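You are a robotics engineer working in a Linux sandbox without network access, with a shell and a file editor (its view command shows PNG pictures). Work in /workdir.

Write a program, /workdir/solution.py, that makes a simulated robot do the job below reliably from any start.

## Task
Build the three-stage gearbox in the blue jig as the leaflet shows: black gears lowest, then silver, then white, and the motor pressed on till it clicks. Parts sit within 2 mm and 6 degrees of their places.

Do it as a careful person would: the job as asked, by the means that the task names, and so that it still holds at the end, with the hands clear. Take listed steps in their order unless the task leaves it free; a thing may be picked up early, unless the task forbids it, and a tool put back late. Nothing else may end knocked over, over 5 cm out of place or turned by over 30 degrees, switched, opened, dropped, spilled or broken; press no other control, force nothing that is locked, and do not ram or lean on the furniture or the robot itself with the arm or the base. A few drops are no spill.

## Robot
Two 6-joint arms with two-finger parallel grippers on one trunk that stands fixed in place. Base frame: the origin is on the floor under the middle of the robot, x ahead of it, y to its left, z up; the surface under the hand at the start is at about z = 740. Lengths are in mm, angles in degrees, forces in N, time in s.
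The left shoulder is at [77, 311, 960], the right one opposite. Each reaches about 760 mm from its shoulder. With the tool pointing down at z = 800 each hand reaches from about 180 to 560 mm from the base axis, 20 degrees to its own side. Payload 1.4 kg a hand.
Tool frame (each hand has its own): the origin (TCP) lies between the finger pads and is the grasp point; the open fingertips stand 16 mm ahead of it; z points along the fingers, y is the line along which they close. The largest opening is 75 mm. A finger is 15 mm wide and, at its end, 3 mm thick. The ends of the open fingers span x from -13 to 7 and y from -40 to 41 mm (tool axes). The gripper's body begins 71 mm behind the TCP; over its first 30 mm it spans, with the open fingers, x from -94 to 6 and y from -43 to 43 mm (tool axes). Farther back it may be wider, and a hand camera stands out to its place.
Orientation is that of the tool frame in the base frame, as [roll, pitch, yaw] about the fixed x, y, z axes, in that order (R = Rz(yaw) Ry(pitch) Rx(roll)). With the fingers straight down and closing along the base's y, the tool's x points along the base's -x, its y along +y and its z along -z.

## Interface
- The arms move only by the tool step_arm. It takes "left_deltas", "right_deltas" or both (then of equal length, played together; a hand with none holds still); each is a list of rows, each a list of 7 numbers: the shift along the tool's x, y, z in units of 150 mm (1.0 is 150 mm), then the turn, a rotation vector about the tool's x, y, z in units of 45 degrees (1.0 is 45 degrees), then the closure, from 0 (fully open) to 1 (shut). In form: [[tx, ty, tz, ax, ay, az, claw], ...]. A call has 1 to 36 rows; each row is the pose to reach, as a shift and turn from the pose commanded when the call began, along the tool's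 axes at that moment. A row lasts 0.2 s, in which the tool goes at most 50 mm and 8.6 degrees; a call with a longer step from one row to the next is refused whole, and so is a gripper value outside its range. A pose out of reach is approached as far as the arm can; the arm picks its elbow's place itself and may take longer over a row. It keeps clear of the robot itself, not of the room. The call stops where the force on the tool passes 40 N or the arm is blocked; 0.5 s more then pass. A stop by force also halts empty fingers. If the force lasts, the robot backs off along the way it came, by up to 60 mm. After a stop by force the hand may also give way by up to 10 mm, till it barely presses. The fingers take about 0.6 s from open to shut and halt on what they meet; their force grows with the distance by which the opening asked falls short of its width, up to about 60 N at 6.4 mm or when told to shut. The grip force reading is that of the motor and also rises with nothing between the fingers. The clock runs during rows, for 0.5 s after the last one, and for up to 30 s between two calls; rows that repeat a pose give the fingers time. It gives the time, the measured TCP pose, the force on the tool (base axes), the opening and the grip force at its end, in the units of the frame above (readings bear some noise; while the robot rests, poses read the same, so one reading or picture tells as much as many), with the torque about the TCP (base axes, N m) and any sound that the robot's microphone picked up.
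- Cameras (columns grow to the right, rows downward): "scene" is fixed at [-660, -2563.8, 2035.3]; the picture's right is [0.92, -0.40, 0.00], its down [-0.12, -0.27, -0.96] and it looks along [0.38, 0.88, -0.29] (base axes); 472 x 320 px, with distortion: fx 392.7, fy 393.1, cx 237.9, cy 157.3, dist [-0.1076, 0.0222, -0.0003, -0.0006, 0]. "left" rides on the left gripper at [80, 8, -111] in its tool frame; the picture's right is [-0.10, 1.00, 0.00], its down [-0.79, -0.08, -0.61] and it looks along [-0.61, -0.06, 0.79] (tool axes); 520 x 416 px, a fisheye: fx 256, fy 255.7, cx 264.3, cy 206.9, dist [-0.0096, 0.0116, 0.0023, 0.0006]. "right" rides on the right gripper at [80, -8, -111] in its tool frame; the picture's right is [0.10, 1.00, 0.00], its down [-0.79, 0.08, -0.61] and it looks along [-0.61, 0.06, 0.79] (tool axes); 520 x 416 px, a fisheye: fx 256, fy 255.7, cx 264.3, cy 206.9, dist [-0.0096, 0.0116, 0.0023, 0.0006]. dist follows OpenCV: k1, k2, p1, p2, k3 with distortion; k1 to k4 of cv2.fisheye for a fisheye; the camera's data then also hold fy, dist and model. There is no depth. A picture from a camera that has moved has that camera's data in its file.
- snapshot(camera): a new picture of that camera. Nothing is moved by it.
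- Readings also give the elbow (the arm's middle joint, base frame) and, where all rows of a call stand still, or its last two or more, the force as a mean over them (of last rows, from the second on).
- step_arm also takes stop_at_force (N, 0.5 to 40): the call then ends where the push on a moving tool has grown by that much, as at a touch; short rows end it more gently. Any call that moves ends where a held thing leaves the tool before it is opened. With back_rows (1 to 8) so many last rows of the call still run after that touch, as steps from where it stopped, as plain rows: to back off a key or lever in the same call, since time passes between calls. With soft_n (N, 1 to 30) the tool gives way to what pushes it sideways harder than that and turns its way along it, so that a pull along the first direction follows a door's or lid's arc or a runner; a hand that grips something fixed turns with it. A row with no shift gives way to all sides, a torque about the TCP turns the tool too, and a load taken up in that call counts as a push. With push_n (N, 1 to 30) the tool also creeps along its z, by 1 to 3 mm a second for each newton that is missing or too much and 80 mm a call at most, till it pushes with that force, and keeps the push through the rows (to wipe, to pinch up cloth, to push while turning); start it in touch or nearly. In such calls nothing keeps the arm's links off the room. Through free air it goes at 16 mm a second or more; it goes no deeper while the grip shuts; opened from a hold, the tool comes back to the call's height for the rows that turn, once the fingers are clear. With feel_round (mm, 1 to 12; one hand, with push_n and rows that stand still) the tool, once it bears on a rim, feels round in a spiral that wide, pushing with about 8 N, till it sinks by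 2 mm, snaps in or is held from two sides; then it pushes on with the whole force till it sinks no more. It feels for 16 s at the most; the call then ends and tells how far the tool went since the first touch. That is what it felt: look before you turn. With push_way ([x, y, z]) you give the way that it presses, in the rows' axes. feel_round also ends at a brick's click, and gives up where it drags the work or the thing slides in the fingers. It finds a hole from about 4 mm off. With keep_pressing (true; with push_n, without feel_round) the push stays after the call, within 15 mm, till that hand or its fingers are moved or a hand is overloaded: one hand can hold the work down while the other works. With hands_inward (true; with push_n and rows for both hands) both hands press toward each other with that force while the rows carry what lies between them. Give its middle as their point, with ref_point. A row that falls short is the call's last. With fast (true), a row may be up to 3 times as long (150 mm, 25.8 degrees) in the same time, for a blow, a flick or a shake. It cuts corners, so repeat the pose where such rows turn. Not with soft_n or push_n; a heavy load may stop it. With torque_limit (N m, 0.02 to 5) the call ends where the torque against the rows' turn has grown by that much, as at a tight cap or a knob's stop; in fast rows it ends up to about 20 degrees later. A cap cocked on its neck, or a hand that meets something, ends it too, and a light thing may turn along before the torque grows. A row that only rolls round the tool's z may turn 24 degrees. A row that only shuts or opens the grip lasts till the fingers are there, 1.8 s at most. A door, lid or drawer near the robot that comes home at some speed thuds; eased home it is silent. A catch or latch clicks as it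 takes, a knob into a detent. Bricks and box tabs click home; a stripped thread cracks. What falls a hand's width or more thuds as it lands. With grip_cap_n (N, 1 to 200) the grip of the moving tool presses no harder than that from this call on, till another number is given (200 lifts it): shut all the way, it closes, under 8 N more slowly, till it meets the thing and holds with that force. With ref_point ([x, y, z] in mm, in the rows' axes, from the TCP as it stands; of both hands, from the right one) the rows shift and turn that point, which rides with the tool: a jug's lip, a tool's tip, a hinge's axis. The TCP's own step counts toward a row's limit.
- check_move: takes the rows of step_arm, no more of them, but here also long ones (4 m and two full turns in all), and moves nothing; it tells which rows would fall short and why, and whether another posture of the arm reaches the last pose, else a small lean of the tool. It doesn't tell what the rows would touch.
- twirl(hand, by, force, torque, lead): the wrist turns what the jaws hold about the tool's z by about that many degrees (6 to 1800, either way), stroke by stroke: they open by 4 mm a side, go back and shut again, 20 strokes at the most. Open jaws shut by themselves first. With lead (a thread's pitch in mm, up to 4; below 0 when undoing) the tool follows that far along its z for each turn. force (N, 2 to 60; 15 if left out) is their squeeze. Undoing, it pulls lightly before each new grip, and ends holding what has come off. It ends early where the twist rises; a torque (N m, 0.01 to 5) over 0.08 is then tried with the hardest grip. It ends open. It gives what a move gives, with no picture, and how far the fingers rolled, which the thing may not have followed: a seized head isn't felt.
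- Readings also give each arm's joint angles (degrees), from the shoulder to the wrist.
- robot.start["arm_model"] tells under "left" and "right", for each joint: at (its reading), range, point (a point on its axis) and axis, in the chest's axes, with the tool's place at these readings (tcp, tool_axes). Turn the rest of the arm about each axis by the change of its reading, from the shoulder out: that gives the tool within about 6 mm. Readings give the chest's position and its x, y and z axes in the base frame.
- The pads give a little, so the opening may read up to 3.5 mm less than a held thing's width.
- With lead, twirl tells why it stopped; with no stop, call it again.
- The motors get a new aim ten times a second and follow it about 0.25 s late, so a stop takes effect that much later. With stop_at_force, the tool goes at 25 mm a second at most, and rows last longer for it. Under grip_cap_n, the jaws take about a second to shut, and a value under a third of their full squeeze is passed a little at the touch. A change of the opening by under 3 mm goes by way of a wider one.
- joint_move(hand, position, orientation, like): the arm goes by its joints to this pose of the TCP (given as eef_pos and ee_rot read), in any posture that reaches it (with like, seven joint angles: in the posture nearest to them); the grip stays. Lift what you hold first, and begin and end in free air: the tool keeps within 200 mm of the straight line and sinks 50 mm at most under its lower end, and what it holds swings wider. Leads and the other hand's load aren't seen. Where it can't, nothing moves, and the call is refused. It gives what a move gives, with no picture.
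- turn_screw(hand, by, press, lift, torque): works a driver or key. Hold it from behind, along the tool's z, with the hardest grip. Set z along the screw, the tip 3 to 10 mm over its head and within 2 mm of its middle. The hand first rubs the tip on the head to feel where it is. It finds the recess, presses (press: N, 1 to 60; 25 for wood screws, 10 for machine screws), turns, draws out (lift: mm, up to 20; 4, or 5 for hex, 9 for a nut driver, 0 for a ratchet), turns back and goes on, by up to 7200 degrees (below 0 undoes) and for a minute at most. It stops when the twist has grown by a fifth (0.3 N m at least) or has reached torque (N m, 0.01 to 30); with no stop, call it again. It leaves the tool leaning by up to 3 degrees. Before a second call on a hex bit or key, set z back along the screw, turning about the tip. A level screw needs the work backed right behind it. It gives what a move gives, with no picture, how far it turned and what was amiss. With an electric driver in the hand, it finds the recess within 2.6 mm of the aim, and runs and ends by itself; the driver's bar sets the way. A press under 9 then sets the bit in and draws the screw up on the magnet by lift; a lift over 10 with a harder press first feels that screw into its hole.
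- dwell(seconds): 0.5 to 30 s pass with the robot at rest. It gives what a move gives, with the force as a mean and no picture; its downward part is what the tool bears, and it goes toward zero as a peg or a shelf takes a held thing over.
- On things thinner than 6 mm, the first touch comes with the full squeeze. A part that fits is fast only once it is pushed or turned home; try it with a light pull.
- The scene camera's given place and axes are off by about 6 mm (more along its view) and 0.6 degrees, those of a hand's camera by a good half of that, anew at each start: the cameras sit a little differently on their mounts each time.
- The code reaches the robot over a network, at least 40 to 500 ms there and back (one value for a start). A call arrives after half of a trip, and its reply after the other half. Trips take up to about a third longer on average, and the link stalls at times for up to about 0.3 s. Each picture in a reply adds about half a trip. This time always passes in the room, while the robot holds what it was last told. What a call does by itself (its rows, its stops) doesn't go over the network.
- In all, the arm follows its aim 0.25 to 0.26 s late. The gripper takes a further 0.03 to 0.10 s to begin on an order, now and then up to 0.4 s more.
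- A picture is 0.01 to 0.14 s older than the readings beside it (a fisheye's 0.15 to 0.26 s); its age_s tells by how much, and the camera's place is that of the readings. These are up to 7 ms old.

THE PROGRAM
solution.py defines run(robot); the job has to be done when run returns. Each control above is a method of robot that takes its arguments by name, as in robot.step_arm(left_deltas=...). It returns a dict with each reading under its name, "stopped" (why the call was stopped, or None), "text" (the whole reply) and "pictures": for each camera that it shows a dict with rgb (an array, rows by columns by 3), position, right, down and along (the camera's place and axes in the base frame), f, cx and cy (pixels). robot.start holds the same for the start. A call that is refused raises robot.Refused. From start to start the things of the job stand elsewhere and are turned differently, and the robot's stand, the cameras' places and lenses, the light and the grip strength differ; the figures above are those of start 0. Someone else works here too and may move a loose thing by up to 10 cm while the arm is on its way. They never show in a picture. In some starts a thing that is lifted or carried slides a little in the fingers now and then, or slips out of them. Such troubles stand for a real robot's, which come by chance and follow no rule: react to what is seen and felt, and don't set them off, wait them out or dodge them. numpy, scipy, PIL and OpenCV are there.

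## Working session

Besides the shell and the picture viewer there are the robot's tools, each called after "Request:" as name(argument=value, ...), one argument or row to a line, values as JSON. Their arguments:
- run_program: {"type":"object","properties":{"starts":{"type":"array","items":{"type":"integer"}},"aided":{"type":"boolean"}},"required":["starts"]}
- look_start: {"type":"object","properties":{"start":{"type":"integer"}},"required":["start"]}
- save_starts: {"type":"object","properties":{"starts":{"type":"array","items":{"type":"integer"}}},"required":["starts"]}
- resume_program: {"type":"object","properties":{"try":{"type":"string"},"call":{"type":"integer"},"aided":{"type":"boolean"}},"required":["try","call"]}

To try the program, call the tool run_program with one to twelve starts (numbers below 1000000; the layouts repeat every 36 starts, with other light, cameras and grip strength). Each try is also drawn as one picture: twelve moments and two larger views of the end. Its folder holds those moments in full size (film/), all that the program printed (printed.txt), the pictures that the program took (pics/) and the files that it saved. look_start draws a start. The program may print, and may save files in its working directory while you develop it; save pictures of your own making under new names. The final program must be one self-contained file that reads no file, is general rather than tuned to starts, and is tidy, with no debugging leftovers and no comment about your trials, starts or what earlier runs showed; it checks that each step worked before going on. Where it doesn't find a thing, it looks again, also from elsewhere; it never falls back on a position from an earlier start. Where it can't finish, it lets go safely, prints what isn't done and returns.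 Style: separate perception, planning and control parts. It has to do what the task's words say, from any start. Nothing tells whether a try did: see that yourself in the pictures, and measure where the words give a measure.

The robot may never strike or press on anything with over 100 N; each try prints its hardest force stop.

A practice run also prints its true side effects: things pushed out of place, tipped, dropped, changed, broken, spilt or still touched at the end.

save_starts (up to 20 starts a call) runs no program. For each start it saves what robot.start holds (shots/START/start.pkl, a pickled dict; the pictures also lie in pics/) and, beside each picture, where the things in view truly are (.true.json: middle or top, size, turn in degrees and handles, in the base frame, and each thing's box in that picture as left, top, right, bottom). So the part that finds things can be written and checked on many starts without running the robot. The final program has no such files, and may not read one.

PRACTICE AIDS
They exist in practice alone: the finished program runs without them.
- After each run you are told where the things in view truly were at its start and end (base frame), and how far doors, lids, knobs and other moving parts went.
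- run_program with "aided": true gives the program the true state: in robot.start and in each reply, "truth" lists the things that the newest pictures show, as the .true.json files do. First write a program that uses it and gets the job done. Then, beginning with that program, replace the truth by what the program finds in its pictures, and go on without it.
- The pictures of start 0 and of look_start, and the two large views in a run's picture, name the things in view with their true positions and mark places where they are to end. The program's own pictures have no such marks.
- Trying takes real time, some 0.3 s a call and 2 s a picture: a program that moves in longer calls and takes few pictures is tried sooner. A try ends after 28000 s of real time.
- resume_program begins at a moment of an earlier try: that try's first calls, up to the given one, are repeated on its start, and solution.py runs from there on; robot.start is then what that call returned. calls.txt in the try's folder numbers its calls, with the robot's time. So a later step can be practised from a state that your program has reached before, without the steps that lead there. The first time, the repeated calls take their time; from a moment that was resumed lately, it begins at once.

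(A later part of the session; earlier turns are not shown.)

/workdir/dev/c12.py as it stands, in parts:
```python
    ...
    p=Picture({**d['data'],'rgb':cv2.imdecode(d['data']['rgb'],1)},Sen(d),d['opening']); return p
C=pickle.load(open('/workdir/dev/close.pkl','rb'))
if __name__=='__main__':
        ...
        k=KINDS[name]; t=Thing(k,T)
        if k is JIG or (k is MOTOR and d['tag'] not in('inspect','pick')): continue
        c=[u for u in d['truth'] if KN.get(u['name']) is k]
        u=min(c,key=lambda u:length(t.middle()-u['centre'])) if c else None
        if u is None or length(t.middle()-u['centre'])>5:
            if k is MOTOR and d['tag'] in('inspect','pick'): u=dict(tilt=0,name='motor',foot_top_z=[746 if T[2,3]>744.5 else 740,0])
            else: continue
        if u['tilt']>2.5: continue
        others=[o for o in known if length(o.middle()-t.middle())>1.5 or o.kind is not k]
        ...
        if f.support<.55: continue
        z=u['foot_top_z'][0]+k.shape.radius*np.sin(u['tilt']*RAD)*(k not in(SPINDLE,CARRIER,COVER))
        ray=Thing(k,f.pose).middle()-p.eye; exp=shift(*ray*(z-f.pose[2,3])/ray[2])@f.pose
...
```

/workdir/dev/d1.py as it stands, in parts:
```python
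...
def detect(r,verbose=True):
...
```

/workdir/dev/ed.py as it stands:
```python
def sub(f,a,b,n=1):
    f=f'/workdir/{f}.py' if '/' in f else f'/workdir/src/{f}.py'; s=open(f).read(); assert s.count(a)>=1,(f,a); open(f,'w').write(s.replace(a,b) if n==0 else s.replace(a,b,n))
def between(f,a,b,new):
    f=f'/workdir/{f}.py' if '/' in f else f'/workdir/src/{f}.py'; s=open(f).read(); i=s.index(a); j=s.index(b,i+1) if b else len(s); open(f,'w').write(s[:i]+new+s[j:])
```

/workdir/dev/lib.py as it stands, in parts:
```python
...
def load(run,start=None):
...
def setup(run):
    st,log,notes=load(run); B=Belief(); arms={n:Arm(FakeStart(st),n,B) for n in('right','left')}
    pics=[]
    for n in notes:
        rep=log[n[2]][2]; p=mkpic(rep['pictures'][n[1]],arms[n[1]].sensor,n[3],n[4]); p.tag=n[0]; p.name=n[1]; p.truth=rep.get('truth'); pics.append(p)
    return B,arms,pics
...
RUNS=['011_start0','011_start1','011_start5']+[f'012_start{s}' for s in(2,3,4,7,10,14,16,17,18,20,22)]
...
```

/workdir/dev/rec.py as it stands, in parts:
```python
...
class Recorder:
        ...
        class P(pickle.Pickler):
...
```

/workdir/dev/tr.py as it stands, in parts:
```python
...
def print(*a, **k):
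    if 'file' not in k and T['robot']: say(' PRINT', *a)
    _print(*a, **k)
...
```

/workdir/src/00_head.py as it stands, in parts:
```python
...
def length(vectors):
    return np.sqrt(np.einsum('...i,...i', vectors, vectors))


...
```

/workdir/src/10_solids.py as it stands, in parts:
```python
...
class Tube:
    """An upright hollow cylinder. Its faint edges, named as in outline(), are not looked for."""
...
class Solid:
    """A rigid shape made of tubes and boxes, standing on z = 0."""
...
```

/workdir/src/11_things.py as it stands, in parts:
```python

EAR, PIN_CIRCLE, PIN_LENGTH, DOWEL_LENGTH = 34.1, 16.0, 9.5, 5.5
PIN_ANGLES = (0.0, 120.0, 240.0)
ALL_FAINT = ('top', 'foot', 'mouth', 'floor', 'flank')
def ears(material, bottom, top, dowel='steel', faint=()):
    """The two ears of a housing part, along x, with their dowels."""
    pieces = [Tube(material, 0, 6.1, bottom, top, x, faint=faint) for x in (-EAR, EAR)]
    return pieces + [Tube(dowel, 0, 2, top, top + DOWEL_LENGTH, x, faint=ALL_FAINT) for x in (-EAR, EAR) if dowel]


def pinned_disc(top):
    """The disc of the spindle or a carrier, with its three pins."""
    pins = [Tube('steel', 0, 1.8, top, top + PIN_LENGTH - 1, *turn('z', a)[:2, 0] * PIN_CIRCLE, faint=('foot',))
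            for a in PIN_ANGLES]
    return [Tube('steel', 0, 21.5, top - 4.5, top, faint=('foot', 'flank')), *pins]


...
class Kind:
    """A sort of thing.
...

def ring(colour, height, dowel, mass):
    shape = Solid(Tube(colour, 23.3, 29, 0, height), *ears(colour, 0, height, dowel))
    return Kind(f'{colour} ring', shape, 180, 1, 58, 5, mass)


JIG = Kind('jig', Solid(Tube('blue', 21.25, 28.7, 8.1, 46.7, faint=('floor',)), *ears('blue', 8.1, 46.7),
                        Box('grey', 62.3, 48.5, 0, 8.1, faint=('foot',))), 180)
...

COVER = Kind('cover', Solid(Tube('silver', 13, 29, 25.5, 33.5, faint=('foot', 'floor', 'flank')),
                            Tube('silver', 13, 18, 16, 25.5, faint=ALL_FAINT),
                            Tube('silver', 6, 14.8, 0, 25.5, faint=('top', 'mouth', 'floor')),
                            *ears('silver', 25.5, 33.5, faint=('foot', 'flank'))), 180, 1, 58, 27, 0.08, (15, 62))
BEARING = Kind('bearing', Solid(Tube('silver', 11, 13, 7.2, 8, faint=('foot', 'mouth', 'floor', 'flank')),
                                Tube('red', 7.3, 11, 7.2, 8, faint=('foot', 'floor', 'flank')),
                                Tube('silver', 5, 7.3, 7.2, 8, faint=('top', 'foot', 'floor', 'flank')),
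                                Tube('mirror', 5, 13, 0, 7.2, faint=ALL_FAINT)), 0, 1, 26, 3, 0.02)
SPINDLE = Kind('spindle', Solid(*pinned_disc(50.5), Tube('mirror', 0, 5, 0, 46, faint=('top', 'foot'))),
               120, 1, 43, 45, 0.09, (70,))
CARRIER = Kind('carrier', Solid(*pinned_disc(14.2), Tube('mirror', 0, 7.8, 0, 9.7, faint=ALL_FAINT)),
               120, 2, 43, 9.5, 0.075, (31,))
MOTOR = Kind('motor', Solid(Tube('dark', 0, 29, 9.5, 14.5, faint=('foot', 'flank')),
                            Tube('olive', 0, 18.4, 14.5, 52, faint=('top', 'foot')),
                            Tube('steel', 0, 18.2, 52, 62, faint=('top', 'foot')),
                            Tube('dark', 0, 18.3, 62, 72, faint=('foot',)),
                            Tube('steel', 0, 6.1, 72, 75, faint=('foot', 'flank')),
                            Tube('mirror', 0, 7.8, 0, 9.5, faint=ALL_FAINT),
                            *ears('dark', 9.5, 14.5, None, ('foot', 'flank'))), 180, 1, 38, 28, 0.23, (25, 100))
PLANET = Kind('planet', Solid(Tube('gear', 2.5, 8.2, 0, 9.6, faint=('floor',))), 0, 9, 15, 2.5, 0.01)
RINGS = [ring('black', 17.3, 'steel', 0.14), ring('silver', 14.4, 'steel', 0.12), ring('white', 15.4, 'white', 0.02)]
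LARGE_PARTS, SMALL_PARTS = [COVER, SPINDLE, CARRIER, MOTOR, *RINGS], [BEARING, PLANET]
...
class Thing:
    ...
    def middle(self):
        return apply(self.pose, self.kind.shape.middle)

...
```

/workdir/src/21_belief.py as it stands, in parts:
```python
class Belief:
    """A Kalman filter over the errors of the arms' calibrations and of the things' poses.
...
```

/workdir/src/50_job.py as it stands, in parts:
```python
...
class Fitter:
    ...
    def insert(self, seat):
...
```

```bash
cd /workdir; python3 - <<'E'
import re,collections
for s in (0,1,3,4,7,14,18,20):
    out=[];cur=None
    for l in open(f'runs/025_start{s}/trace.txt'):
        m=re.search(r'== STEP (\d+) (.*) clock (\d+)',l)
        if m: cur=[int(m[1]),int(m[3]),0,0]; out.append(cur)
        elif cur and '   hover ' in l: cur[2]+=1
        elif cur and 'see pick' in l: cur[3]+=1
    print(s,' '.join('%d:%d/p%d/h%d'%(a[0],b[1]-a[1],a[3],a[2]) for a,b in zip(out,out[1:])))
E
```

```text
0 1:17/p1/h1 2:147/p2/h2
1 1:110/p2/h1 2:88/p1/h3 3:45/p1/h1 4:38/p1/h1 5:46/p1/h1 6:109/p2/h2 7:46/p1/h2 8:37/p1/h1 9:57/p1/h1 10:38/p1/h1 11:45/p1/h1 12:977/p5/h59 13:39/p1/h1 14:65/p1/h1 15:34/p1/h1 16:49/p1/h1 17:68/p1/h2
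3 1:16/p1/h3 2:159/p1/h2 3:6/p1/h1 4:90/p1/h1 5:65/p1/h2 6:68/p1/h3 7:43/p1/h2 8:7/p1/h1 9:119/p1/h2 10:37/p1/h1 11:63/p1/h2 12:183/p1/h10 13:7/p1/h1 14:95/p1/h1 15:81/p1/h3 16:40/p1/h1 17:59/p1/h2
4 1:15/p1/h2 2:110/p1/h1
7 1:17/p1/h3 2:140/p1/h4
14 1:61/p1/h1 2:42/p1/h1
18 1:62/p1/h1 2:179/p6/h2 3:105/p2/h1 4:38/p1/h1 5:33/p1/h1
20 1:17/p1/h2 2:128/p1/h1 3:7/p1/h1 4:98/p1/h1 5:38/p1/h1 6:39/p1/h1 7:8/p1/h2 8:87/p1/h1 9:8/p1/h1 10:79/p1/h1 11:54/p1/h3 12:35/p2/h12 13:0/p1/h1 14:0/p1/h1 15:289/p1/h1
```

```bash
cd /workdir; cat dev/y.py | cut -c1-260; grep -n "push_n\|feel_round" runs/021_start3/solution.py | cut -c1-220; grep -n "push\|felt\|feel" runs/023_start3/calls.txt | tail -5 | cut -c1-300; cut -c1-300 runs/023_start3/printed.txt | tail -20
```

```text
def run(robot):
    s = X(robot, (526, 1)); robot.checkpoint(0, s)
    cover = s.step(COVER, s.jig, shift(z=22), 33)
    for k, z in zip(RINGS, (56, 74, 89)): r = s.step(k, s.jig, shift(z=z), 5.5, spread=(.3, .3, .5, .3, .3, .5), press=1)
    part = s.get(MOTOR); off = shift(z=95); a, k = s.pick(part, s.jig.pose @ off); off = off @ turn('z', k)
    s.place(a, part, s.jig, off, 5.5, None, press=0)
    goal = lambda up: shift(0, 0, up) @ s.jig.pose @ off @ inverse(part.place); pt = lambda: part.pose[:3, 3]
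    s.true_of(s.look(a, 'down'), part)
    robot.checkpoint('m', (s, a, part, off)); print('CHECK m', robot.checks['m'][0])
    for n in (10, 20, 30):
        try: a.send([a.drive.command] * 8, push_n=n, push_way=[float(v) for v in -a.tool()[2, :3]])
        except Setback as e: print(e)
        print('   press', n, a.error(goal(0), pt()), np.array(a.reply[a.name + '_force']), a.drive.command - a.q, a.reply['text'].split('chest axes')[1][70:500])
        s.true_of(s.look(a, 'down'), part)
1050:        a.send([a.command] * 8, push_n=n, push_way=[float(v) for v in -a.tool()[2, :3]])
   down 
    truth [527.0, 1.0, 828.0] [817.0, 838.0] -92.0 1 est [525.57   1.04 818.43] -89.7 0.8
   left jig 0.83/1 cover 0.83/2 black ring 0.73/28 silver ring 0.70/9
    truth [525.0, 0.0, 824.0] [814.0, 834.0] -90.0 0 est [525.94   0.75 814.23] -89.9 0.2
  CHECK 3 127
----
white ring right cost 4.0 120 27 180
   above white ring 0.90/2
 ~~~~^^^
  File "solution.py", line 1118, in run
    for k, z in zip(RINGS, (56, 74, 89)): r = s.step(k, s.jig, shift(z=z), 5.5, spread=(.3, .3, .5, .3, .3, .5), press=1)
                                              ~~~~~~^^^^^^^^^^^^^^^^^^^^^^^^^^^^^^^^^^^^^^^^^^^^^^^^^^^^^^^^^^^^^^^^^^^^^
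  File "solution.py", line 1112, in step
    print('----'); part = s.get(kind); a, k = s.pick(part, base.pose @ offset, want=want); s.place(a, part, base, offset @ turn('z', k), depth, spread, **kw); s.robot.checkpoint(len(s.done), s); print('  CHECK', len(s.done), s.robot.checks[len(s.done)][0]); return part
                                              ~~~~~~^^^^^^^^^^^^^^^^^^^^^^^^^^^^^^^^^^^^^
  File "solution.py", line 1083, in pick
    u = min([u for u in rep['truth'] if KN[u['name']] is part.kind], key=lambda u: length(part.middle() - u['centre']))
ValueError: min() iterable argument is empty

calls 129 pics 33 real 368 cpu 7
```

View /workdir/runs/025_start1/film.png

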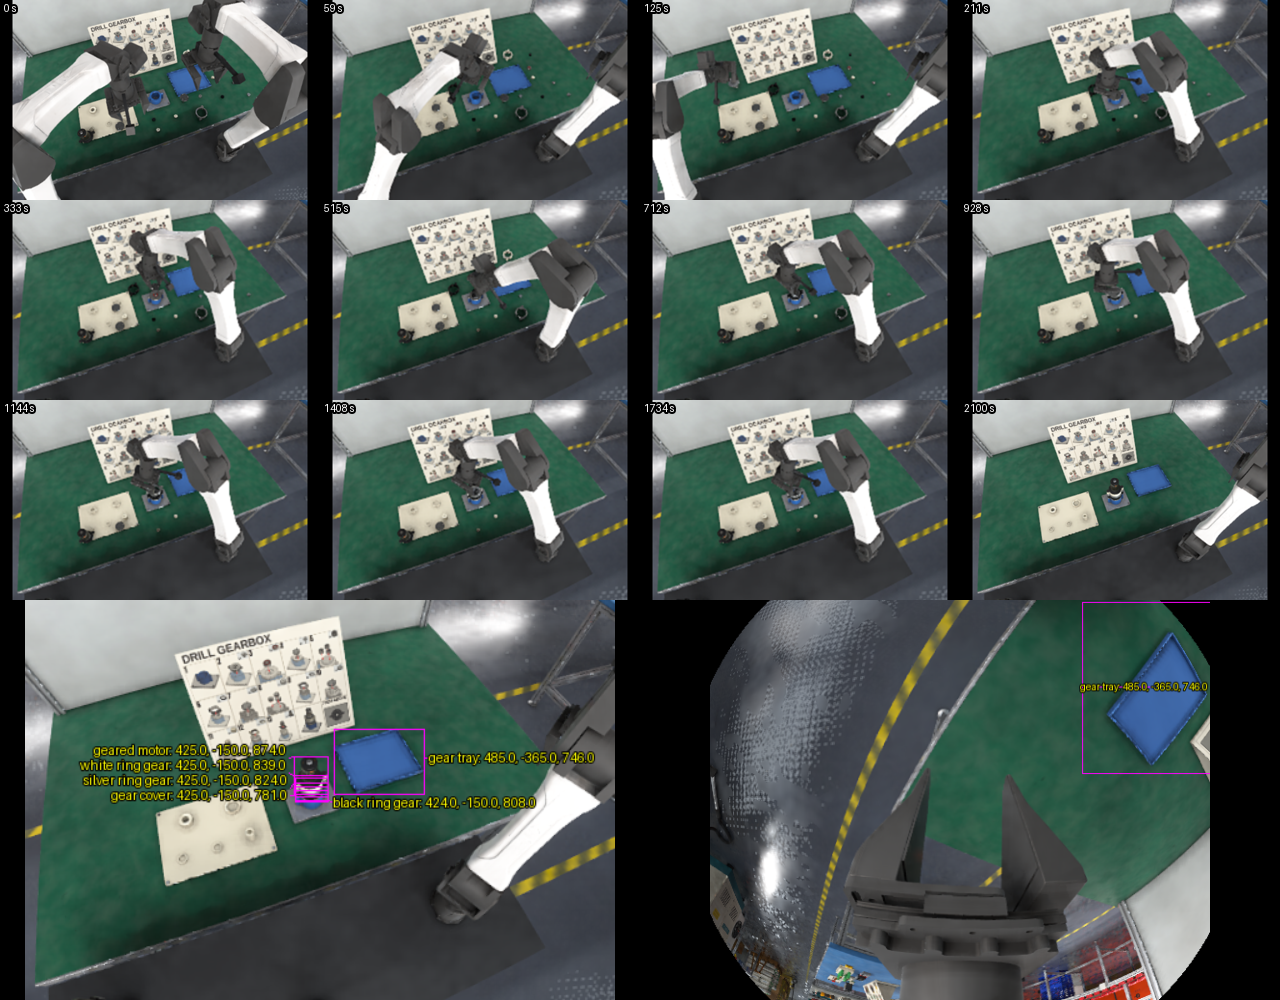

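```bash
cd /workdir; cat > dev/fin.py <<'E'
"""fin.py RUN...: last true place of each thing near the jig (from aided truth)"""
import sys,pickle,numpy as np
for run in sys.argv[1:]:
    st,log,notes=pickle.load(open(f'/workdir/runs/{run}/rec.pkl','rb')); jig=None; last={}; n=0
    for i,l in enumerate(log):
        if l[0]!='snapshot' or not isinstance(l[2],dict): continue
        T=l[2].get('truth') or []
        for u in T:
            if u['name']=='gear cover' and abs(u['foot_top_z'][0]-762)<1.5: jig=np.round(np.array(u['centre'][:2])/25)*25
        if jig is None: continue
        for u in T:
            d=np.array(u['centre'][:2])-jig; z=u['foot_top_z'][0]
            if np.hypot(*d)<25 and z<838:
                pl='planet gear' in u['name']; a=np.degrees(np.arctan2(d[1],d[0])); k=int(round(a/120))%3 if pl else (z>812 if 'carrier' in u['name'] else 0)
                if pl: d=d-16*np.array([np.cos(k*2.0944),np.sin(k*2.0944)])
                last[(u['name'],int(k))]=(z,d,u['yaw'],u['tilt'],i)
    print(run,jig); row=[]
    for (nm,k),(z,d,yaw,tilt,i) in sorted(last.items(),key=lambda e:e[1][0]):
        per=120 if 'carrier' in nm or 'spindle' in nm else 180
        y='' if 'planet gear' in nm or 'bearing' in nm else ' y%+.0f'%((yaw+90+per/2)%per-per/2)
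        row.append('%s z%.0f(%+.0f,%+.0f)%s%s'%(''.join(w[:2] for w in nm.split()[:2]),z,*d,y,' t%.0f'%tilt if tilt>1 else ''))
    print('  ','; '.join(row))
E
python3 dev/fin.py 025_start1 025_start3 025_start20 025_start18
```

```text
025_start1 [ 425. -150.]
   ousp z753(+1,+0) y-1; geco z762(+0,+0) y+0; babe z791(+0,+0); blri z796(-1,+0) y+0; blpl z804(+1,-1); blpl z804(+1,+0); blpl z804(+1,-0); plca z805(-1,-1) y+4; siri z814(+0,+0) y+0; sipl z819(-1,+0); sipl z819(-2,-1); sipl z819(-0,-2); plca z820(-1,+0) y+3; whri z829(+0,+0) y+0; whpl z834(-1,+1); whpl z834(-1,-1); whpl z834(-0,-0)
025_start3 [525.   0.]
   ousp z753(+0,+1) y-1; geco z762(+0,+0) y+0; babe z791(-1,+0); blri z796(-1,+0) y+0; blpl z804(-1,+0); blpl z804(+1,+1); plca z804(-2,+1) y-4; siri z814(-1,+1) y+0; blpl z816(-8,-5) t3; plca z819(-4,+0) y-6; sipl z819(-3,+0); sipl z819(-2,+1); sipl z819(-3,+2); whpl z833(-5,-0); whpl z834(-4,-2); whpl z834(-2,+0); whri z835(-4,+1) y+0 t2
025_start20 [425.  50.]
   ousp z753(+1,+0) y+2; geco z762(+0,-1) y+0; babe z791(+0,+0); blri z796(+0,-1) y+0; blpl z804(+1,+1); blpl z804(+0,+0); blpl z804(+1,-0); plca z805(+2,-2) y-1; siri z814(+0,-2) y+0; sipl z819(+2,-2); sipl z819(+2,-2); sipl z819(+2,-1); plca z820(+1,-1) y+1; whpl z834(+1,-1); whpl z834(+1,-1)
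025_start18 [ 525. -100.]
   ousp z753(-1,+0) y+0; geco z762(+0,+0) y+0; babe z791(+0,+0); blpl z804(+0,+0); blpl z804(-1,-1)
```

```bash
cd /workdir; time python3 dev/c12.py | cut -c1-520
```

```text
cover 135 looks farther by % 0.61 sd 0.65 si29@33.5 out top r -0.24(0.1); si29@33.5 out top z -0.01(0.3); si29@33.5 in top r -0.05(0.1); si29@33.5 in top z -0.38(0.3); si6.1@33.5 out top r -0.02(0.0); si6.1@33.5 out top z +0.01(0.3); si6. off -0.19(0.1); si14.8@25.5 out foot r -0.03(0.2); si14.8@25.5 out foot z +0.28(0.5); si14.8@25.5 out r +0.10(0.2)
bearing 41 looks farther by % 3.10 sd 1.33 si13@8 out top r -0.38(0.1); si13@8 out top z -0.21(0.3); re11@8 out top r -0.85(0.1); re11@8 out top z -0.14(0.3); re11@8 in top r -0.39(0.0); re11@8 in top z -0.13(0.3); si7.3@8 in top r -0.05(0.1); si7.3@8 in top z +0.00(0.3)
spindle 77 looks farther by % 0.76 sd 1.37 st21.5@50.5 out top r -0.13(0.1); st21.5@50.5 out top z -0.18(0.5); st1.8@59 out top r -0.03(0.1); st1.8@59 out top z -0.35(0.4); st1. off -0.07(0.1); st1.8@59 out r -0.00(0.0); mi5@46 out r -0.14(0.1)
black planet gear 54 looks farther by % 0.57 sd 1.14 ge8.2@9.6 out top r +0.11(0.1); ge8.2@9.6 out top z -0.24(0.4); ge8.2@9.6 out foot r +0.01(0.1); ge8.2@9.6 out foot z +0.36(0.4); ge8.2@9.6 in top r -0.00(0.1); ge8.2@9.6 in top z -0.07(0.4); ge8.2@9.6 out r +0.29(0.1)
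black ring 65 looks farther by % 1.22 sd 0.42 bl29@17.3 out top r -0.31(0.1); bl29@17.3 out top z -0.21(0.3); bl29@17.3 out foot r -0.46(0.1); bl29@17.3 out foot z -0.33(0.3); bl29@17.3 in top r -0.26(0.1); bl29@17.3 in top z +0.04(0.3); bl29@17.3 in foot r +0.05(0.2); bl29@17.3 in foot z +0.31(0.4); bl29@17.3 out r -0.43(0.1); bl6.1@17.3 out top r -0.12(0.0); bl6.1@17.3 out top z -0.21(0.3); bl6. off -0.23(0.1); bl6.1@17.3 out foot r -0.04(0.1); bl6.1@17.3 out foot z -0.01(0.3); bl6.1@17.3 out r -0.03(0.0)
carrier 92 looks farther by % 0.62 sd 0.99 st21.5@14.2 out top r -0.15(0.1); st21.5@14.2 out top z +0.07(0.5); st1.8@22.7 out top r +0.01(0.1); st1.8@22.7 out top z -0.19(0.4); st1. off -0.08(0.1); st1.8@22.7 out r +0.04(0.0)
white planet gear 38 looks farther by % -0.43 sd 1.33 ge8.2@9.6 out top r +0.16(0.1); ge8.2@9.6 out top z -0.07(0.4); ge8.2@9.6 out foot r +0.18(0.1); ge8.2@9.6 out foot z +0.24(0.4); ge8.2@9.6 in top r +0.02(0.1); ge8.2@9.6 in top z -0.05(0.4); ge8.2@9.6 out r +0.41(0.1)
silver planet gear 46 looks farther by % -0.97 sd 0.92 ge8.2@9.6 out top r +0.19(0.1); ge8.2@9.6 out top z +0.09(0.4); ge8.2@9.6 out foot r +0.09(0.1); ge8.2@9.6 out foot z +0.23(0.4); ge8.2@9.6 in top r +0.09(0.1); ge8.2@9.6 in top z +0.17(0.4); ge8.2@9.6 out r +0.39(0.1)
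silver ring 61 looks farther by % -0.41 sd 0.48 si29@14.4 out top r -0.06(0.1); si29@14.4 out top z +0.17(0.3); si29@14.4 out foot r -0.14(0.1); si29@14.4 out foot z -0.49(0.3); si29@14.4 in top r +0.03(0.1); si29@14.4 in top z +0.17(0.3); si29@14.4 in foot r +0.18(0.1); si29@14.4 in foot z +0.19(0.3); si29@14.4 out r +0.01(0.1); si6.1@14.4 out top r +0.05(0.0); si6.1@14.4 out top z +0.17(0.3); si6. off -0.00(0.1); si6.1@14.4 out r +0.18(0.0); si6.1@14.4 out foot r +0.10(0.1); si6.1@14.4 out foot z -0.27(0.3)
white ring 13 looks farther by % 0.39 sd 0.57 wh29@15.4 out top r -0.16(0.1); wh29@15.4 out top z -0.27(0.3); wh29@15.4 out foot r -0.11(0.1); wh29@15.4 out foot z -0.07(0.3); wh29@15.4 in top r -0.08(0.1); wh29@15.4 in top z -0.12(0.3); wh29@15.4 in foot r -0.02(0.2); wh29@15.4 in foot z +0.10(0.3); wh29@15.4 out r -0.05(0.1); wh6.1@15.4 out top r +0.12(0.0); wh6.1@15.4 out top z -0.17(0.3); wh6. off -0.14(0.1); wh6.1@15.4 out r +0.18(0.0); wh6.1@15.4 out foot r +0.10(0.1); wh6.1@15.4 out foot z -0.22(0.3)
motor 6 looks farther by % -1.86 sd 2.34 da29@14.5 out top r +0.60(0.1); da29@14.5 out top z -0.38(0.4); ol18.4@52 out r +0.54(0.1); st18.2@62 out r +0.40(0.1); da18.3@72 out top r +0.12(0.1); da18.3@72 out top z +0.77(0.2); da18.3@72 out r +0.11(0.1); st6.1@75 out top r -0.06(0.1); st6.1@75 out top z +0.93(0.2); da6.1@14.5 out top r +0.26(0.0); da6.1@14.5 out top z -0.35(0.4); da6. off +0.68(0.1)
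real	0m33.270s
user	0m31.843s
sys	0m1.320s
```

```bash
cd /workdir; cat > /tmp/e.py <<'E'
import sys; sys.path.insert(0,'/workdir/dev')
from ed import *
f='11_things'
sub(f,"34.1, 16.0, 9.5, 5.5","34.0, 16.0, 9.5, 5.5")
sub(f,"Tube('steel', 0, 21.5, top - 4.5","Tube('steel', 0, 21.4, top - 4.5")
sub(f,"""def ring(colour, height, dowel, mass):
    shape = Solid(Tube(colour, 23.3, 29, 0, height),""","""def ring(colour, inner, outer, height, dowel, mass):
    shape = Solid(Tube(colour, inner, outer, 0, height),""")
sub(f,"RINGS = [ring('black', 17.3, 'steel', 0.14), ring('silver', 14.4, 'steel', 0.12), ring('white', 15.4, 'white', 0.02)]",
"""RINGS = [ring('black', 23.1, 28.7, 17.3, 'steel', 0.14), ring('silver', 23.35, 29, 14.8, 'steel', 0.12),
         ring('white', 23.25, 28.9, 15.3, 'white', 0.02)]""")
sub(f,"Tube('silver', 13, 29, 25.5, 33.5","Tube('silver', 13, 28.8, 25.5, 33.5")
sub(f,"Tube('silver', 11, 13, 7.2, 8,","Tube('silver', 10.15, 12.6, 7.2, 8,")
sub(f,"Tube('red', 7.3, 11, 7.2, 8,","Tube('red', 6.9, 10.15, 7.2, 8,")
sub(f,"Tube('silver', 5, 7.3, 7.2, 8,","Tube('silver', 4.95, 6.9, 7.2, 8,")
sub(f,"Tube('mirror', 5, 13, 0, 7.2","Tube('mirror', 4.95, 12.6, 0, 7.2")
sub(f,"Tube('mirror', 0, 5, 0, 46","Tube('mirror', 0, 4.9, 0, 46")
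sub(f,"Tube('gear', 2.5, 8.2, 0, 9.6","Tube('gear', 2.5, 8.38, 0, 9.4")
E
python3 /tmp/e.py; python3 - <<'E'
import pickle
C=pickle.load(open('/workdir/dev/close.pkl','rb'))
for d in C:
    th=dict(d['things'])
    if 'motor' in th:
        u=[u for u in d['truth'] if 'motor' in u['name']]
        print(d['tag'],d.get('run'),th['motor'][:3,3].round(1),u and (u[0]['centre'],u[0]['foot_top_z'],u[0]['tilt'],u[0].get('size')))
E
```

```text
inspect 025_start1 [343.8 208.7 750.3] []
pick 025_start1 [344.8 209.3 750.2] []
insert 025_start1 [ 427.8 -155.   858.5] []
hover 025_start1 [ 426.5 -149.2  848.5] []
insert 025_start1 [ 418.6 -154.8  859.4] []
hover 025_start1 [ 425.2 -151.6  846.1] []
check_seat 025_start1 [ 425.5 -150.7  836.7] []
inspect 025_start3 [358.4 166.4 742.9] ([358.0, 165.0, 778.0], [740.0, 816.0], 0, [81.0, 58.0, 76.0])
pick 025_start3 [358.1 166.4 743. ] ([358.0, 165.0, 778.0], [740.0, 816.0], 0, [81.0, 58.0, 76.0])
insert 025_start3 [525.7  -1.  866.7] ([525.0, -3.0, 903.0], [865.0, 942.0], 1, [81.0, 58.0, 76.0])
hover 025_start3 [527.2   3.6 845.5] ([526.0, 2.0, 882.0], [844.0, 920.0], 0, [81.0, 58.0, 76.0])
insert 025_start3 [522.1   3.7 855.8] ([522.0, 1.0, 892.0], [853.0, 931.0], 2, [81.0, 58.0, 76.0])
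hover 025_start3 [526.4   3.8 841.6] ([526.0, 2.0, 878.0], [839.0, 916.0], 1, [81.0, 58.0, 76.0])
inspect 025_start3 [ 421.3 -165.1  742.8] ([421.0, -166.0, 785.0], [747.0, 823.0], 0, [81.0, 58.0, 76.0])
pick 025_start3 [ 421.3 -165.1  742.8] ([421.0, -166.0, 785.0], [747.0, 823.0], 0, [81.0, 58.0, 76.0])
```

```bash
cd /workdir; cat > /tmp/e.py <<'E'
import sys; sys.path.insert(0,'/workdir/dev')
from ed import *
f='11_things'
between(f,"MOTOR = Kind(","PLANET = Kind(","""MOTOR = Kind('motor', Solid(Tube('dark', 0, 28.9, 10, 15, faint=('foot', 'flank')),
                            Tube('olive', 0, 18.4, 15, 53, faint=('top', 'foot')),
                            Tube('steel', 0, 18.2, 53, 63, faint=('top', 'foot')),
                            Tube('dark', 0, 18.3, 63, 73, faint=('foot',)),
                            Tube('steel', 0, 6.1, 73, 76, faint=('foot', 'flank')),
                            Tube('mirror', 0, 7.8, 0, 10, faint=ALL_FAINT),
                            *ears('dark', 10, 15, None, ('foot', 'flank'))), 180, 1, 38, 28, 0.23, (25, 100))
""")
sub('dev/c12',"if k is JIG or (k is MOTOR and d['tag'] not in('inspect','pick')): continue","if k is JIG or (sys.argv[1:] and name not in sys.argv[1:]): continue")
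between('dev/c12',"        if u is None or length","        if u['tilt']","        if u is None or length(t.middle()-u['centre'])>5: continue\n")
sub('dev/c12',"k not in(SPINDLE,CARRIER,COVER)","k not in(SPINDLE,CARRIER,COVER,MOTOR)")
E
python3 /tmp/e.py;  python3 dev/c12.py | cut -c1-60;  python3 dev/c12.py motor bearing planet| cut -c1-700
```

```text
cover 135 looks farther by % 0.18 sd 0.57 si28.8@33.5 out to
bearing 43 looks farther by % 0.50 sd 1.07 si12.6@8 out top 
spindle 77 looks farther by % 0.69 sd 1.50 st21.4@50.5 out t
black planet gear 54 looks farther by % 1.00 sd 1.22 ge8.38@
black ring 64 looks farther by % 0.48 sd 0.43 bl28.7@17.3 ou
carrier 88 looks farther by % 0.32 sd 1.01 st21.4@14.2 out t
white planet gear 37 looks farther by % -0.21 sd 1.03 ge8.38
silver planet gear 47 looks farther by % -0.72 sd 0.92 ge8.3
silver ring 61 looks farther by % 0.00 sd 0.53 si29@14.8 out
white ring 13 looks farther by % -0.08 sd 0.64 wh28.9@15.3 o
motor 7 looks farther by % 1.23 sd 0.76 da28.9@15 out top r 
bearing 43 looks farther by % 0.50 sd 1.07 si12.6@8 out top r +0.02(0.1); si12.6@8 out top z -0.24(0.3); re10.15@8 out top r -0.13(0.0); re10.15@8 out top z -0.09(0.3); re10.15@8 in top r -0.02(0.0); re10.15@8 in top z -0.15(0.3); si6.9@8 in top r +0.02(0.0); si6.9@8 in top z -0.03(0.3)
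black planet gear 54 looks farther by % 1.00 sd 1.22 ge8.38@9.4 out top r +0.01(0.1); ge8.38@9.4 out top z -0.16(0.3); ge8.38@9.4 out foot r -0.12(0.1); ge8.38@9.4 out foot z +0.29(0.4); ge8.38@9.4 in top r -0.01(0.1); ge8.38@9.4 in top z +0.04(0.4); ge8.38@9.4 out r +0.14(0.1)
white planet gear 37 looks farther by % -0.21 sd 1.03 ge8.38@9.4 out top r +0.09(0.1); ge8.38@9.4 out top z -0.03(0.4); ge8.38@9.4 out foot r +0.12(0.1); ge8.38@9.4 out foot z +0.24(0.4); ge8.38@9.4 in top r +0.03(0.1); ge8.38@9.4 in top z +0.04(0.4); ge8.38@9.4 out r +0.33(0.1)
silver planet gear 47 looks farther by % -0.72 sd 0.92 ge8.38@9.4 out top r +0.10(0.1); ge8.38@9.4 out top z +0.09(0.4); ge8.38@9.4 out foot r -0.01(0.1); ge8.38@9.4 out foot z +0.21(0.4); ge8.38@9.4 in top r +0.09(0.1); ge8.38@9.4 in top z +0.26(0.4); ge8.38@9.4 out r +0.27(0.1)
motor 7 looks farther by % 1.23 sd 0.76 da28.9@15 out top r -0.06(0.1); da28.9@15 out top z +0.10(0.4); ol18.4@53 out r +0.02(0.1); st18.2@63 out r -0.07(0.1); da18.3@73 out top r -0.16(0.1); da18.3@73 out top z -0.48(0.2); da18.3@73 out r -0.29(0.1); st6.1@76 out top r -0.20(0.1); st6.1@76 out top z -0.38(0.2); da6.1@15 out top r +0.05(0.1); da6.1@15 out top z +0.05(0.4); da6. off +0.15(0.2)
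```

```bash
cd /workdir; grep -n "STEP 3" runs/025_start0/trace.txt; awk '/STEP 3/{p=1} p{print; if(++n>26) exit}' runs/025_start0/trace.txt | cut -c1-230; for s in 4 14; do echo; awk '/STEP 3/{p=1} p{print; if(++n>24) exit}' runs/025_start$s/trace.txt | grep -v settle | cut -c1-200; done
```

```text
74: 137 == STEP 3 spindle clock 258 cpu 29 []
 137 == STEP 3 spindle clock 258 cpu 29 []
 137   plan spindle 0.01 [394.8 206.3 746. ] yaw 0.0 tilt 0.0 left pitch 15 cost 1.7 
 140      see inspect spindle 0.76/2  [394.5 207.9 745.3] yaw 48.5 tilt 0.4 TRUE ou [394.0, 206.0] z746 yaw 76 tilt 0
 140   plan spindle -0.13 [394.5 207.9 745.3] yaw 48.5 tilt 0.4 left pitch 15 cost 0.8 
 142      settle 0.42 in 0 [ 0.73 -0.54  1.72  0.01 -0.4  -0.08] [ 0.73 -0.54  1.72  0.01 -0.4  -0.08]
 143      see pick spindle 0.81/3  [394.8 207.6 745.3] yaw 48.3 tilt 0.5 TRUE ou [394.0, 206.0] z746 yaw 76 tilt 0
 143      settle 0.81 in 0 [ 1.13 -0.94  1.79 -0.1  -0.69 -0.27] [ 1.13 -0.94  1.79 -0.1  -0.69 -0.27]
 144     dip 8.1 -> 9.7  lack 0.17
 145     grip 36.5 -> 41.9 47N [393.09 208.56 805.87]
 147   STOP [-29.63  43.2   54.78  66.91   0.09  -6.47] , 1.0]]
stopped in row 9 (left hand): the held thing left the tool; the commanded pose is now the measured one | 
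 147  PRINT spindle: stopped in row 9 (left hand): the held thing left the tool; the commanded pose is now the measured one
 147  RECOVER {'regrip': False} True
 148     grip 36.5 -> 35.9 0N [466.72  68.65 871.7 ]
 149     grip 43.0 -> 43.3 0N [474.68  73.05 877.18]
 154   plan spindle -0.15 [420.8 174.1 746. ] yaw 0.0 tilt 0.0 left pitch 15 cost 1.7 
 156      see inspect spindle 0.34/1 BAD [422.5 170.6 746.1] yaw 37.0 tilt 0.1 TRUE ou [416.0, 184.0] z732 yaw 69 tilt 32
 158   GONE spindle [420.82 174.07 775.5 ] TRUE ou [416.0, 184.0] z732 yaw 69 tilt 32
 158   plan spindle 0.06 [418.5 178.4 746. ] yaw 0.0 tilt 0.0 left pitch 15 cost 1.7 
 160      see inspect spindle 0.41/1 BAD [420.  172.2 746.6] yaw 38.2 tilt 0.1 TRUE ou [416.0, 184.0] z732 yaw 69 tilt 32
 162   GONE spindle [418.54 178.45 775.5 ] TRUE ou [416.0, 184.0] z732 yaw 69 tilt 32
 162   plan spindle 0.07 [419.9 178.  746. ] yaw 0.0 tilt 0.0 left pitch 15 cost 1.7 
 164      see inspect spindle 0.25/2 BAD [419.4 171.9 746.9] yaw 38.5 tilt 0.2 TRUE ou [416.0, 184.0] z732 yaw 69 tilt 32
 166   GONE spindle [419.9  178.01 775.5 ] TRUE ou [416.0, 184.0] z732 yaw 69 tilt 32
 166   plan spindle 0.04 [419.3 177.8 746. ] yaw 0.0 tilt 0.0 left pitch 15 cost 1.7 
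 168      see inspect spindle 0.41/0 BAD [420.  173.5 746.9] yaw 39.0 tilt 0.4 TRUE ou [416.0, 184.0] z732 yaw 69 tilt 32
 170   GONE spindle [419.34 177.8  775.5 ] TRUE ou [416.0, 184.0] z732 yaw 69 tilt 32

 110 == STEP 3 spindle clock 222 cpu 22 []
 110   plan spindle 0.00 [536.5  24.9 740. ] yaw 0.0 tilt 0.0 left pitch 22 cost 2.1 
 113      see inspect spindle 0.78/0  [532.7  30.8 738.8] yaw -43.4 tilt 0.2 TRUE ou [533.0, 30.0] z740 yaw -135 tilt 0
 113   plan spindle 0.06 [532.7  30.8 738.8] yaw -43.4 tilt 0.2 left pitch 22 cost 1.6 
 116      see pick spindle 0.73/2  [532.8  30.9 738.8] yaw -43.2 tilt 0.1 TRUE ou [533.0, 30.0] z740 yaw -135 tilt 0
 121     dip 12.4 -> 9.6  lack 0.29
 127     dip 8.3 -> 2.7  lack 0.59
 129     dip 6.0 -> 8.0  lack 0.49
 135     dip 12.0 -> 11.3  lack 0.43
 136     grip 36.5 -> 36.9 0N [532.72  31.57 801.95]
 137     grip 57.0 -> 56.8 0N [533.45  31.77 802.17]
 137  PRINT spindle: the fingers did not close on it
 137  RECOVER {'regrip': False} False
 138     grip 57.0 -> 56.8 0N [533.52  32.14 802.24]
 141   plan spindle 0.11 [625.6  51.4 744.7] yaw -150.0 tilt 70.0 right pitch 10 cost 34.0 
 144      see inspect spindle 0.87/7  [536.7  17.5 742.4] yaw 92.8 tilt 68.7 TRUE ou [560.0, 27.0] z721 yaw -10 tilt 69
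 144  PRINT spindle: no grasp reaches the spindle
 144  RECOVER {'regrip': False} False
 145     grip 57.0 -> 56.6 0N [576.77  22.07 812.1 ]
 148   plan spindle -0.17 [571.   24.7 740. ] yaw 0.0 tilt 0.0 left pitch 29 cost 3.9 

  98 == STEP 3 spindle clock 204 cpu 23 ['planet']
  98   plan spindle -0.05 [309.5 155.6 740. ] yaw 0.0 tilt 0.0 right pitch 15 cost 1.4 
 100      see inspect spindle 0.77/0  [308.8 151.2 742.7] yaw 51.5 tilt 0.2 TRUE ou [310.0, 154.0] z740 yaw -158 tilt 0
 100   plan spindle -0.06 [308.8 151.2 742.7] yaw 51.5 tilt 0.2 right pitch 15 cost 0.2 
 103      see pick spindle 0.74/2  [309.  151.7 742.7] yaw 51.6 tilt 0.3 TRUE ou [310.0, 154.0] z740 yaw -158 tilt 0
 105     dip 8.0 -> 9.0  lack 0.17
 106     grip 36.5 -> 36.5 0N [307.25 151.17 803.99]
 107     grip 57.0 -> 57.4 0N [309.03 152.   806.71]
 107  PRINT spindle: the fingers did not close on it
 107  RECOVER {'regrip': False} False
 108     grip 57.0 -> 57.4 0N [309.86 151.53 806.99]
 112   plan spindle -0.00 [205.1  93.2 744.7] yaw 0.0 tilt 70.0 left pitch 42 cost 13.4 
 114      see inspect spindle 0.30/1 BAD [231.2 100.7 741.6] yaw -15.0 tilt 0.2 TRUE ou [336.0, 172.0] z722 yaw 18 tilt 69
 118   GONE spindle [232.84  93.25 754.79] TRUE ou [336.0, 172.0] z722 yaw 18 tilt 69
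 118   plan spindle 0.18 [203.9 331.  744.7] yaw -30.0 tilt 70.0 left pitch 42 cost 10.6 
 120      see inspect spindle 0.30/1 BAD [203.2 300.4 745.4] yaw 7.5 tilt 79.3 TRUE ou [336.0, 172.0] z722 yaw 18 tilt 69
 122   GONE spindle [227.91 317.19 754.79] TRUE ou [336.0, 172.0] z722 yaw 18 tilt 69
 122   plan spindle -0.02 [228.6 345.5 740. ] yaw 0.0 tilt 0.0 left pitch 8 cost 13.1 RELAY [340. -80. 740.] yaw -80.0 tilt 0.0
 123   STOP [ 12.92 -10.45 128.15  54.93  -0.34  -4.98] an, tilt: [-10.7, 60.3] | 
 123  PRINT spindle: a move fell short
 123  RECOVER {'regrip': False} False
 124     grip 57.0 -> 57.1 0N [239.86 340.96 865.07]
 127   plan spindle -0.02 [228.4 332.5 740. ] yaw 0.0 tilt 0.0 left pitch 8 cost 13.1 RELAY [340. -80. 740.] yaw -80.0 tilt 0.0
```

```bash
cd /workdir; cat dev/p1.py dev/d1.py dev/i1.py | cut -c1-330; ls shots | tr '\n' ' '
```

```text
from d1 import *
cv2.setNumThreads(1)
def go(r):
    B,arms,pics,J=ready(r); S=[p for i,p in enumerate(p for p in pics if p.tag=='survey') if i%7]; out=[]
    b0=Bench(); a0=[Arm(FakeStart(load(r)[0]),n,b0.belief) for n in('right','left')]; st,log,notes=load(r); byname={a.name:a for a in a0}
    S0=[Picture(log[n[2]][2]['pictures'][n[1]],byname[n[1]].sensor,n[3],n[4]) for n in notes if n[0]=='survey']; S0=[p for i,p in enumerate(S0) if i%7]
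    t0=time.time(); j=Scout(b0,a0,None).find_jig(S0); out.append('jig %s %.1fs'%(difference(j.pose,J)[[0,1,5]].round(),time.time()-t0))
    b=Bench(); b.belief=B; B.covariance*=.02; jig=b.add(Thing(JIG,J),[.1]*6); f=Finder(b,S); f.find_fixtures(jig); f.find_parts()
    t0=time.time(); P=Planner(b,[arms['right'],arms['left']]); 
    for kind,z in [(COVER,22),(BEARING,51),(SPINDLE,13),(PLANET,64),(RINGS[0],56),(CARRIER,64.5),(RINGS[1],74),(RINGS[2],89),(MOTOR,95)]:
        for t in [t for t in b.things if t.kind is kind]:
            try:
                p=P.plan(t,J@shift(z=z)@turn('z',-90*(kind.period==120))); out.append('%s:%s%.0f/%.0f%s'%(kind.name[:2],p.arm.name[0],180-tilt_of(p.grasp),p.cost,'*' if p.relay is not None else ''))
            except Setback as e: out.append(kind.name[:2]+':FAIL')
    print(r[9:],J[:2,3].round(),'%.0fs'%(time.time()-t0),[k.name for k in PARTS if b.lacks(k)],' '.join(out),flush=True)
from multiprocessing import Pool
with Pool(2) as P: P.map(go,sys.argv[1:] or RUNS,1)
from lib import *
def detect(r,verbose=True):
    B,arms,pics,J=ready(r); S=[p for i,p in enumerate(p for p in pics if p.tag=='survey') if i%7]; b=Bench(); b.belief=B; t0=time.time()
    B.covariance*=.02
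    jig=b.add(Thing(JIG,J),[.1]*6); f=Finder(b,S); t1=time.time()
    f.find_fixtures(jig); t2=time.time()
    sup=[]; ol=f.outlined; T=truths(pics)
    def outl(g):
        v=max(fit_edges(g.sight.picture,rv.thing,np.diag([1.5,1.5,1,1,1,1])**2,b.around(g.thing)).support for rv in g.rivals[:2]); sup.append((min([length(g.thing.middle()[:2]-u['centre'][:2]) for u in T if KN[u['name']] is g.thing.kind]+[99])<9,round(float(v),2))); return ol(g)
    f.outlined=outl
    f.find_parts(); ev={t:(g.gain,g.density) for t,g in f.adopted.items()}
    T=truths(pics); out=[]
    for t in b.things[1:]:
        if 0: out.append('plate %s'%difference(inverse(J)@t.pose,np.eye(4))[[0,1,5]])
        c=[u for u in T if KN[u['name']] is t.kind]
        if not c: continue
        u=min(c,key=lambda u:length(t.middle()[:2]-u['centre'][:2])); e=t.middle()[:2]-u['centre'][:2]; dy=wrap(heading(t.pose[:3,0])-u['yaw']-(90 if t.kind is LEAFLET else 0),t.kind.period) if t.kind.period>=180 else 0
        bad=t.kind is PLANET and abs(t.shade-PLANET_SHADES[u['name'].split()[0]])>.22
        if bad or length(e)>8 or abs(dy)>15 or abs(tilt_of(t.pose)-u['tilt'])>10 or (t in ev and ev[t][1]<1.0): out.append('%s %s %.0f tilt %.0f/%.0f %s %.2f'%(u['name'],e.round(),dy,tilt_of(t.pose),u['tilt'],np.round(ev.get(t,0),1),t.shade))
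    print(r,'%.1f %.1f %.1f s'%(t1-t0,t2-t1,time.time()-t2),'LACKS',[k.name for k in PARTS+[KIT_PLATE,TRAY,LEAFLET] if b.lacks(k)],' | '.join(out),'T',sorted(v for k,v in sup if k)[:3],'F',sorted(v for k,v in sup if not k)[-3:],np.sort([t.shade for t in b.things if t.kind is PLANET])[2:7],flush=True)
    return b,f
if __name__=='__main__':
    from multiprocessing import Pool
    cv2.setNumThreads(1)
    def go(r): detect(r); import gc; gc.collect()
    with Pool(2) as P: P.map(go,sys.argv[1:] or RUNS,1)
from lib import *
import copy
def scene(run,start=None):
    """yields (bench, picture, note) for each noted picture with the things known at that time"""
    st,log,notes=load(run,start); st0=load_start(start) if start else st
    for n in notes:
        if not isinstance(n,dict) or 'known' not in n: continue
        def make(n=n):
            b=Bench(); a=Arm(FakeStart(st0),n['arm'],b.belief); s=a.sensor; s.values=n['values'].copy(); b.belief.reset(s,np.diag((Sensor.SPREAD*.03)**2))
            p=mkpic(log[n['call']][2]['pictures'][n['arm']],s,n['play'],n['opening']); s.q,s.play=p.q,p.play; p.truth=log[n['call']][2].get('truth'); p.call=n['call']
            b.table.widen([[200,-700],[900,-700],[900,700],[200,700]])
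            for k,T,held,fitted in n['known']:
                t=b.add(Thing(KINDS[k],inverse(s.present_tool())@T if held else T,s if held else None,fitted=fitted),[.3]*6 if fitted or KINDS[k] not in PARTS else Bench.UPRIGHT)
            return b,p
        yield n,make
if __name__=='__main__':
    ims=[]
    for run in sys.argv[1:]:
        for n,make in scene(run):
            if n['tag']!='inspect' or not n['things']: continue
            b,p=make(); kind=KINDS[n['things'][0][0]]; f=Finder(b,[p]); at=n['things'][0][1][:3,3]
            found=sorted(f.find([kind]),key=lambda t:length(t.middle()-at))
            if not found: print(run,p.call,'none'); continue
            t=found[0]; g=f.adopted[t]; s=''
            keep=t.place
            for r,pl in [(r,r.thing.place) for r in g.rivals][:0]:
                t.place=pl; b.belief.reset(t,np.diag((Bench.UPRIGHT if r.upright else Bench.TILTED)**2)); fit=b.fit(p,t); s+=' [%.0f/%.0f %.0f>%.0f d%.2f s%.2f n%d]'%(tilt_of(r.thing.place),heading(r.thing.place[:3,0]),r.gain,heading(fit.pose[:3,0]),r.density,fit.support,fit.count)
            f.sharpen(t); u=min([u for u in p.truth if KN.get(u['name']) is kind],key=lambda u:length(t.middle()-u['centre']))
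            print(run,p.call,kind.name,'true yaw %.0f tilt %.0f'%(u['yaw'],u['tilt']),'-> %.0f %.0f'%(heading(t.pose[:3,0]),tilt_of(t.pose)),s)
            ims.append(draw(p,[t],3 if kind.shape.radius<20 else 1.875,50 if kind.shape.radius<20 else 80,text=f'{run} {p.call}'))
    cv2.imwrite('/workdir/view/a.png',grid(ims,5))
0 1 10 11 12 13 14 15 16 17 18 19 2 20 21 22 23 3 4 5 6 7 8 9 
```

```bash
cd /workdir; cat > /tmp/e.py <<'E'
import sys; sys.path.insert(0,'/workdir/dev')
from ed import *
sub('dev/lib',"    B=Belief(); arms","    B=Belief(); arms",0) if 0 else None
sub('11_things',"""Tube('steel', 0, 18.2, 53, 63, faint=('top', 'foot')),
                            Tube('dark', 0, 18.3, 63, 73, faint=('foot',)),
                            Tube('steel', 0, 6.1, 73, 76, faint=('foot', 'flank')),""","""Tube('steel', 0, 18.2, 53, 63, faint=('top', 'foot')),
                            Tube('dark', 0, 18.2, 63, 72.6, faint=('foot',)),
                            Tube('steel', 0, 6, 72.6, 75.7, faint=('foot', 'flank')),""")
sub('11_things',"2.5, 8.38, 0, 9.4","2.5, 8.4, 0, 9.4")
E
python3 /tmp/e.py
cat > dev/p2.py <<'E'
"""cache of detected benches for the planner harness"""
from d1 import *
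cv2.setNumThreads(1)
def go(r):
    b,f=detect(r); st=load(r)[0]
    for p in st['pictures'].values(): p['rgb']=None
    return r,([(t.kind.name,t.pose,t.shade) for t in b.things],b.table.corners,st)
from multiprocessing import Pool
with Pool(2,maxtasksperchild=1) as P: pickle.dump(dict(P.map(go,RUNS,1)),open('/workdir/dev/benches.pkl','wb'))
E
time python3 dev/p2.py 2>&1 | cut -c1-420
```

```text
011_start1 1.0 1.0 4.3 s LACKS [] white planet gear [ 0. -0.] 0 tilt 0/0 [1320.7    2.5] 0.60 | white planet gear [-0. -1.] 0 tilt 0/0 [1234.5    2.5] 0.54 T [0.61, 0.73, 0.78] F [0.23, 0.41] [-0.93  0.2   0.27  0.42  0.54]
011_start0 1.1 1.1 5.1 s LACKS ['planet'] planet carrier [9. 5.] 0 tilt 0/0 [8642.5    2.5] 0.02 | gear cover [6. 5.] 5 tilt 0/0 [6010.7    2.7] 0.23 | black planet gear [ 3. -1.] 0 tilt 0/0 [1587.1    2.5] -0.47 T [0.56, 0.66, 0.78] F [0.39, 0.39, 0.54] [-0.47  0.28  0.32  0.76  0.77]
011_start5 1.1 1.0 3.9 s LACKS []  T [0.69, 0.8, 0.85] F [0.36, 0.44, 0.48] [-0.90625     0.33637695  0.37177734  0.38085938  0.66396484]
012_start2 1.1 1.1 4.9 s LACKS []  T [0.76, 0.81, 0.84] F [0.37, 0.38, 0.43] [-0.89746094  0.28515625  0.30161133  0.32128906  0.85351562]
012_start3 1.0 1.0 4.5 s LACKS []  T [0.72, 0.8, 0.82] F [0.34, 0.42, 0.47] [-0.83886719  0.35205078  0.36254883  0.42128906  0.81630859]
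012_start4 1.0 1.1 4.4 s LACKS []  T [0.69, 0.71, 0.76] F [] [-0.91708984  0.14628906  0.20710449  0.39384766  0.82685547]
012_start7 1.0 1.0 4.1 s LACKS [] output spindle [8. 5.] 0 tilt 0/0 [2.6342e+03 2.4000e+00] -0.06 T [0.74, 0.76, 0.81] F [0.31, 0.32] [-0.90234375  0.31196289  0.31733398  0.33071289  0.63964844]
012_start10 1.0 1.0 4.3 s LACKS [] planet carrier [1. 3.] 0 tilt 0/31 [8.319e+03 2.700e+00] 0.84 T [0.6, 0.8, 0.81] F [] [-0.84667969  0.41977539  0.44223633  0.5234375   0.73828125]
012_start14 0.8 0.7 4.6 s LACKS []  T [0.73, 0.74, 0.81] F [0.41, 0.51] [-0.93574219  0.20256348  0.3         0.40136719  0.85351562]
012_start16 0.8 0.8 3.0 s LACKS [] gear cover [2. 8.] 1 tilt 0/15 [9.1364e+03 2.5000e+00] 0.21 | white planet gear [ 1. -3.] 0 tilt 0/0 [1110.1    2.4] 0.63 T [0.64, 0.69, 0.74] F [] [-1.01464844  0.32182617  0.34228516  0.34975586  0.62695312]
012_start17 1.1 1.1 4.0 s LACKS [] gear cover [2. 3.] -18 tilt 62/62 [9.4474e+03 2.5000e+00] 0.30 T [0.66, 0.71, 0.74] F [] [-0.84619141  0.2800293   0.32641602  0.36611328  0.87695312]
012_start18 1.0 0.7 4.4 s LACKS [] silver planet gear [-68. 314.] 0 tilt 0/0 [244.1   1. ] 0.63 T [0.78, 0.81, 0.84] F [0.46, 0.5, 0.67] [0.31787109 0.33422852 0.39282227 0.63427734 0.84130859]
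012_start20 0.9 0.9 4.1 s LACKS [] black planet gear [ 3. -1.] 0 tilt 0/0 [1047.2    2.5] -0.75 | white planet gear [-0. -1.] 0 tilt 0/0 [652.4   2.5] 0.15 T [0.67, 0.73, 0.73] F [0.14, 0.29, 0.34] [-0.75048828  0.15412598  0.3871582   0.41220703  0.47583008]
012_start22 0.8 1.0 3.6 s LACKS [] planet carrier [-0.  2.] 0 tilt 0/31 [6.9486e+03 2.5000e+00] 0.97 | silver planet gear [ 0. -0.] 0 tilt 0/0 [1474.4    2.7] 0.09 T [0.69, 0.69, 0.73] F [] [-0.91806641  0.08596191  0.19833984  0.26484375  0.84931641]
real	0m46.933s
user	1m30.328s
sys	0m2.012s
```

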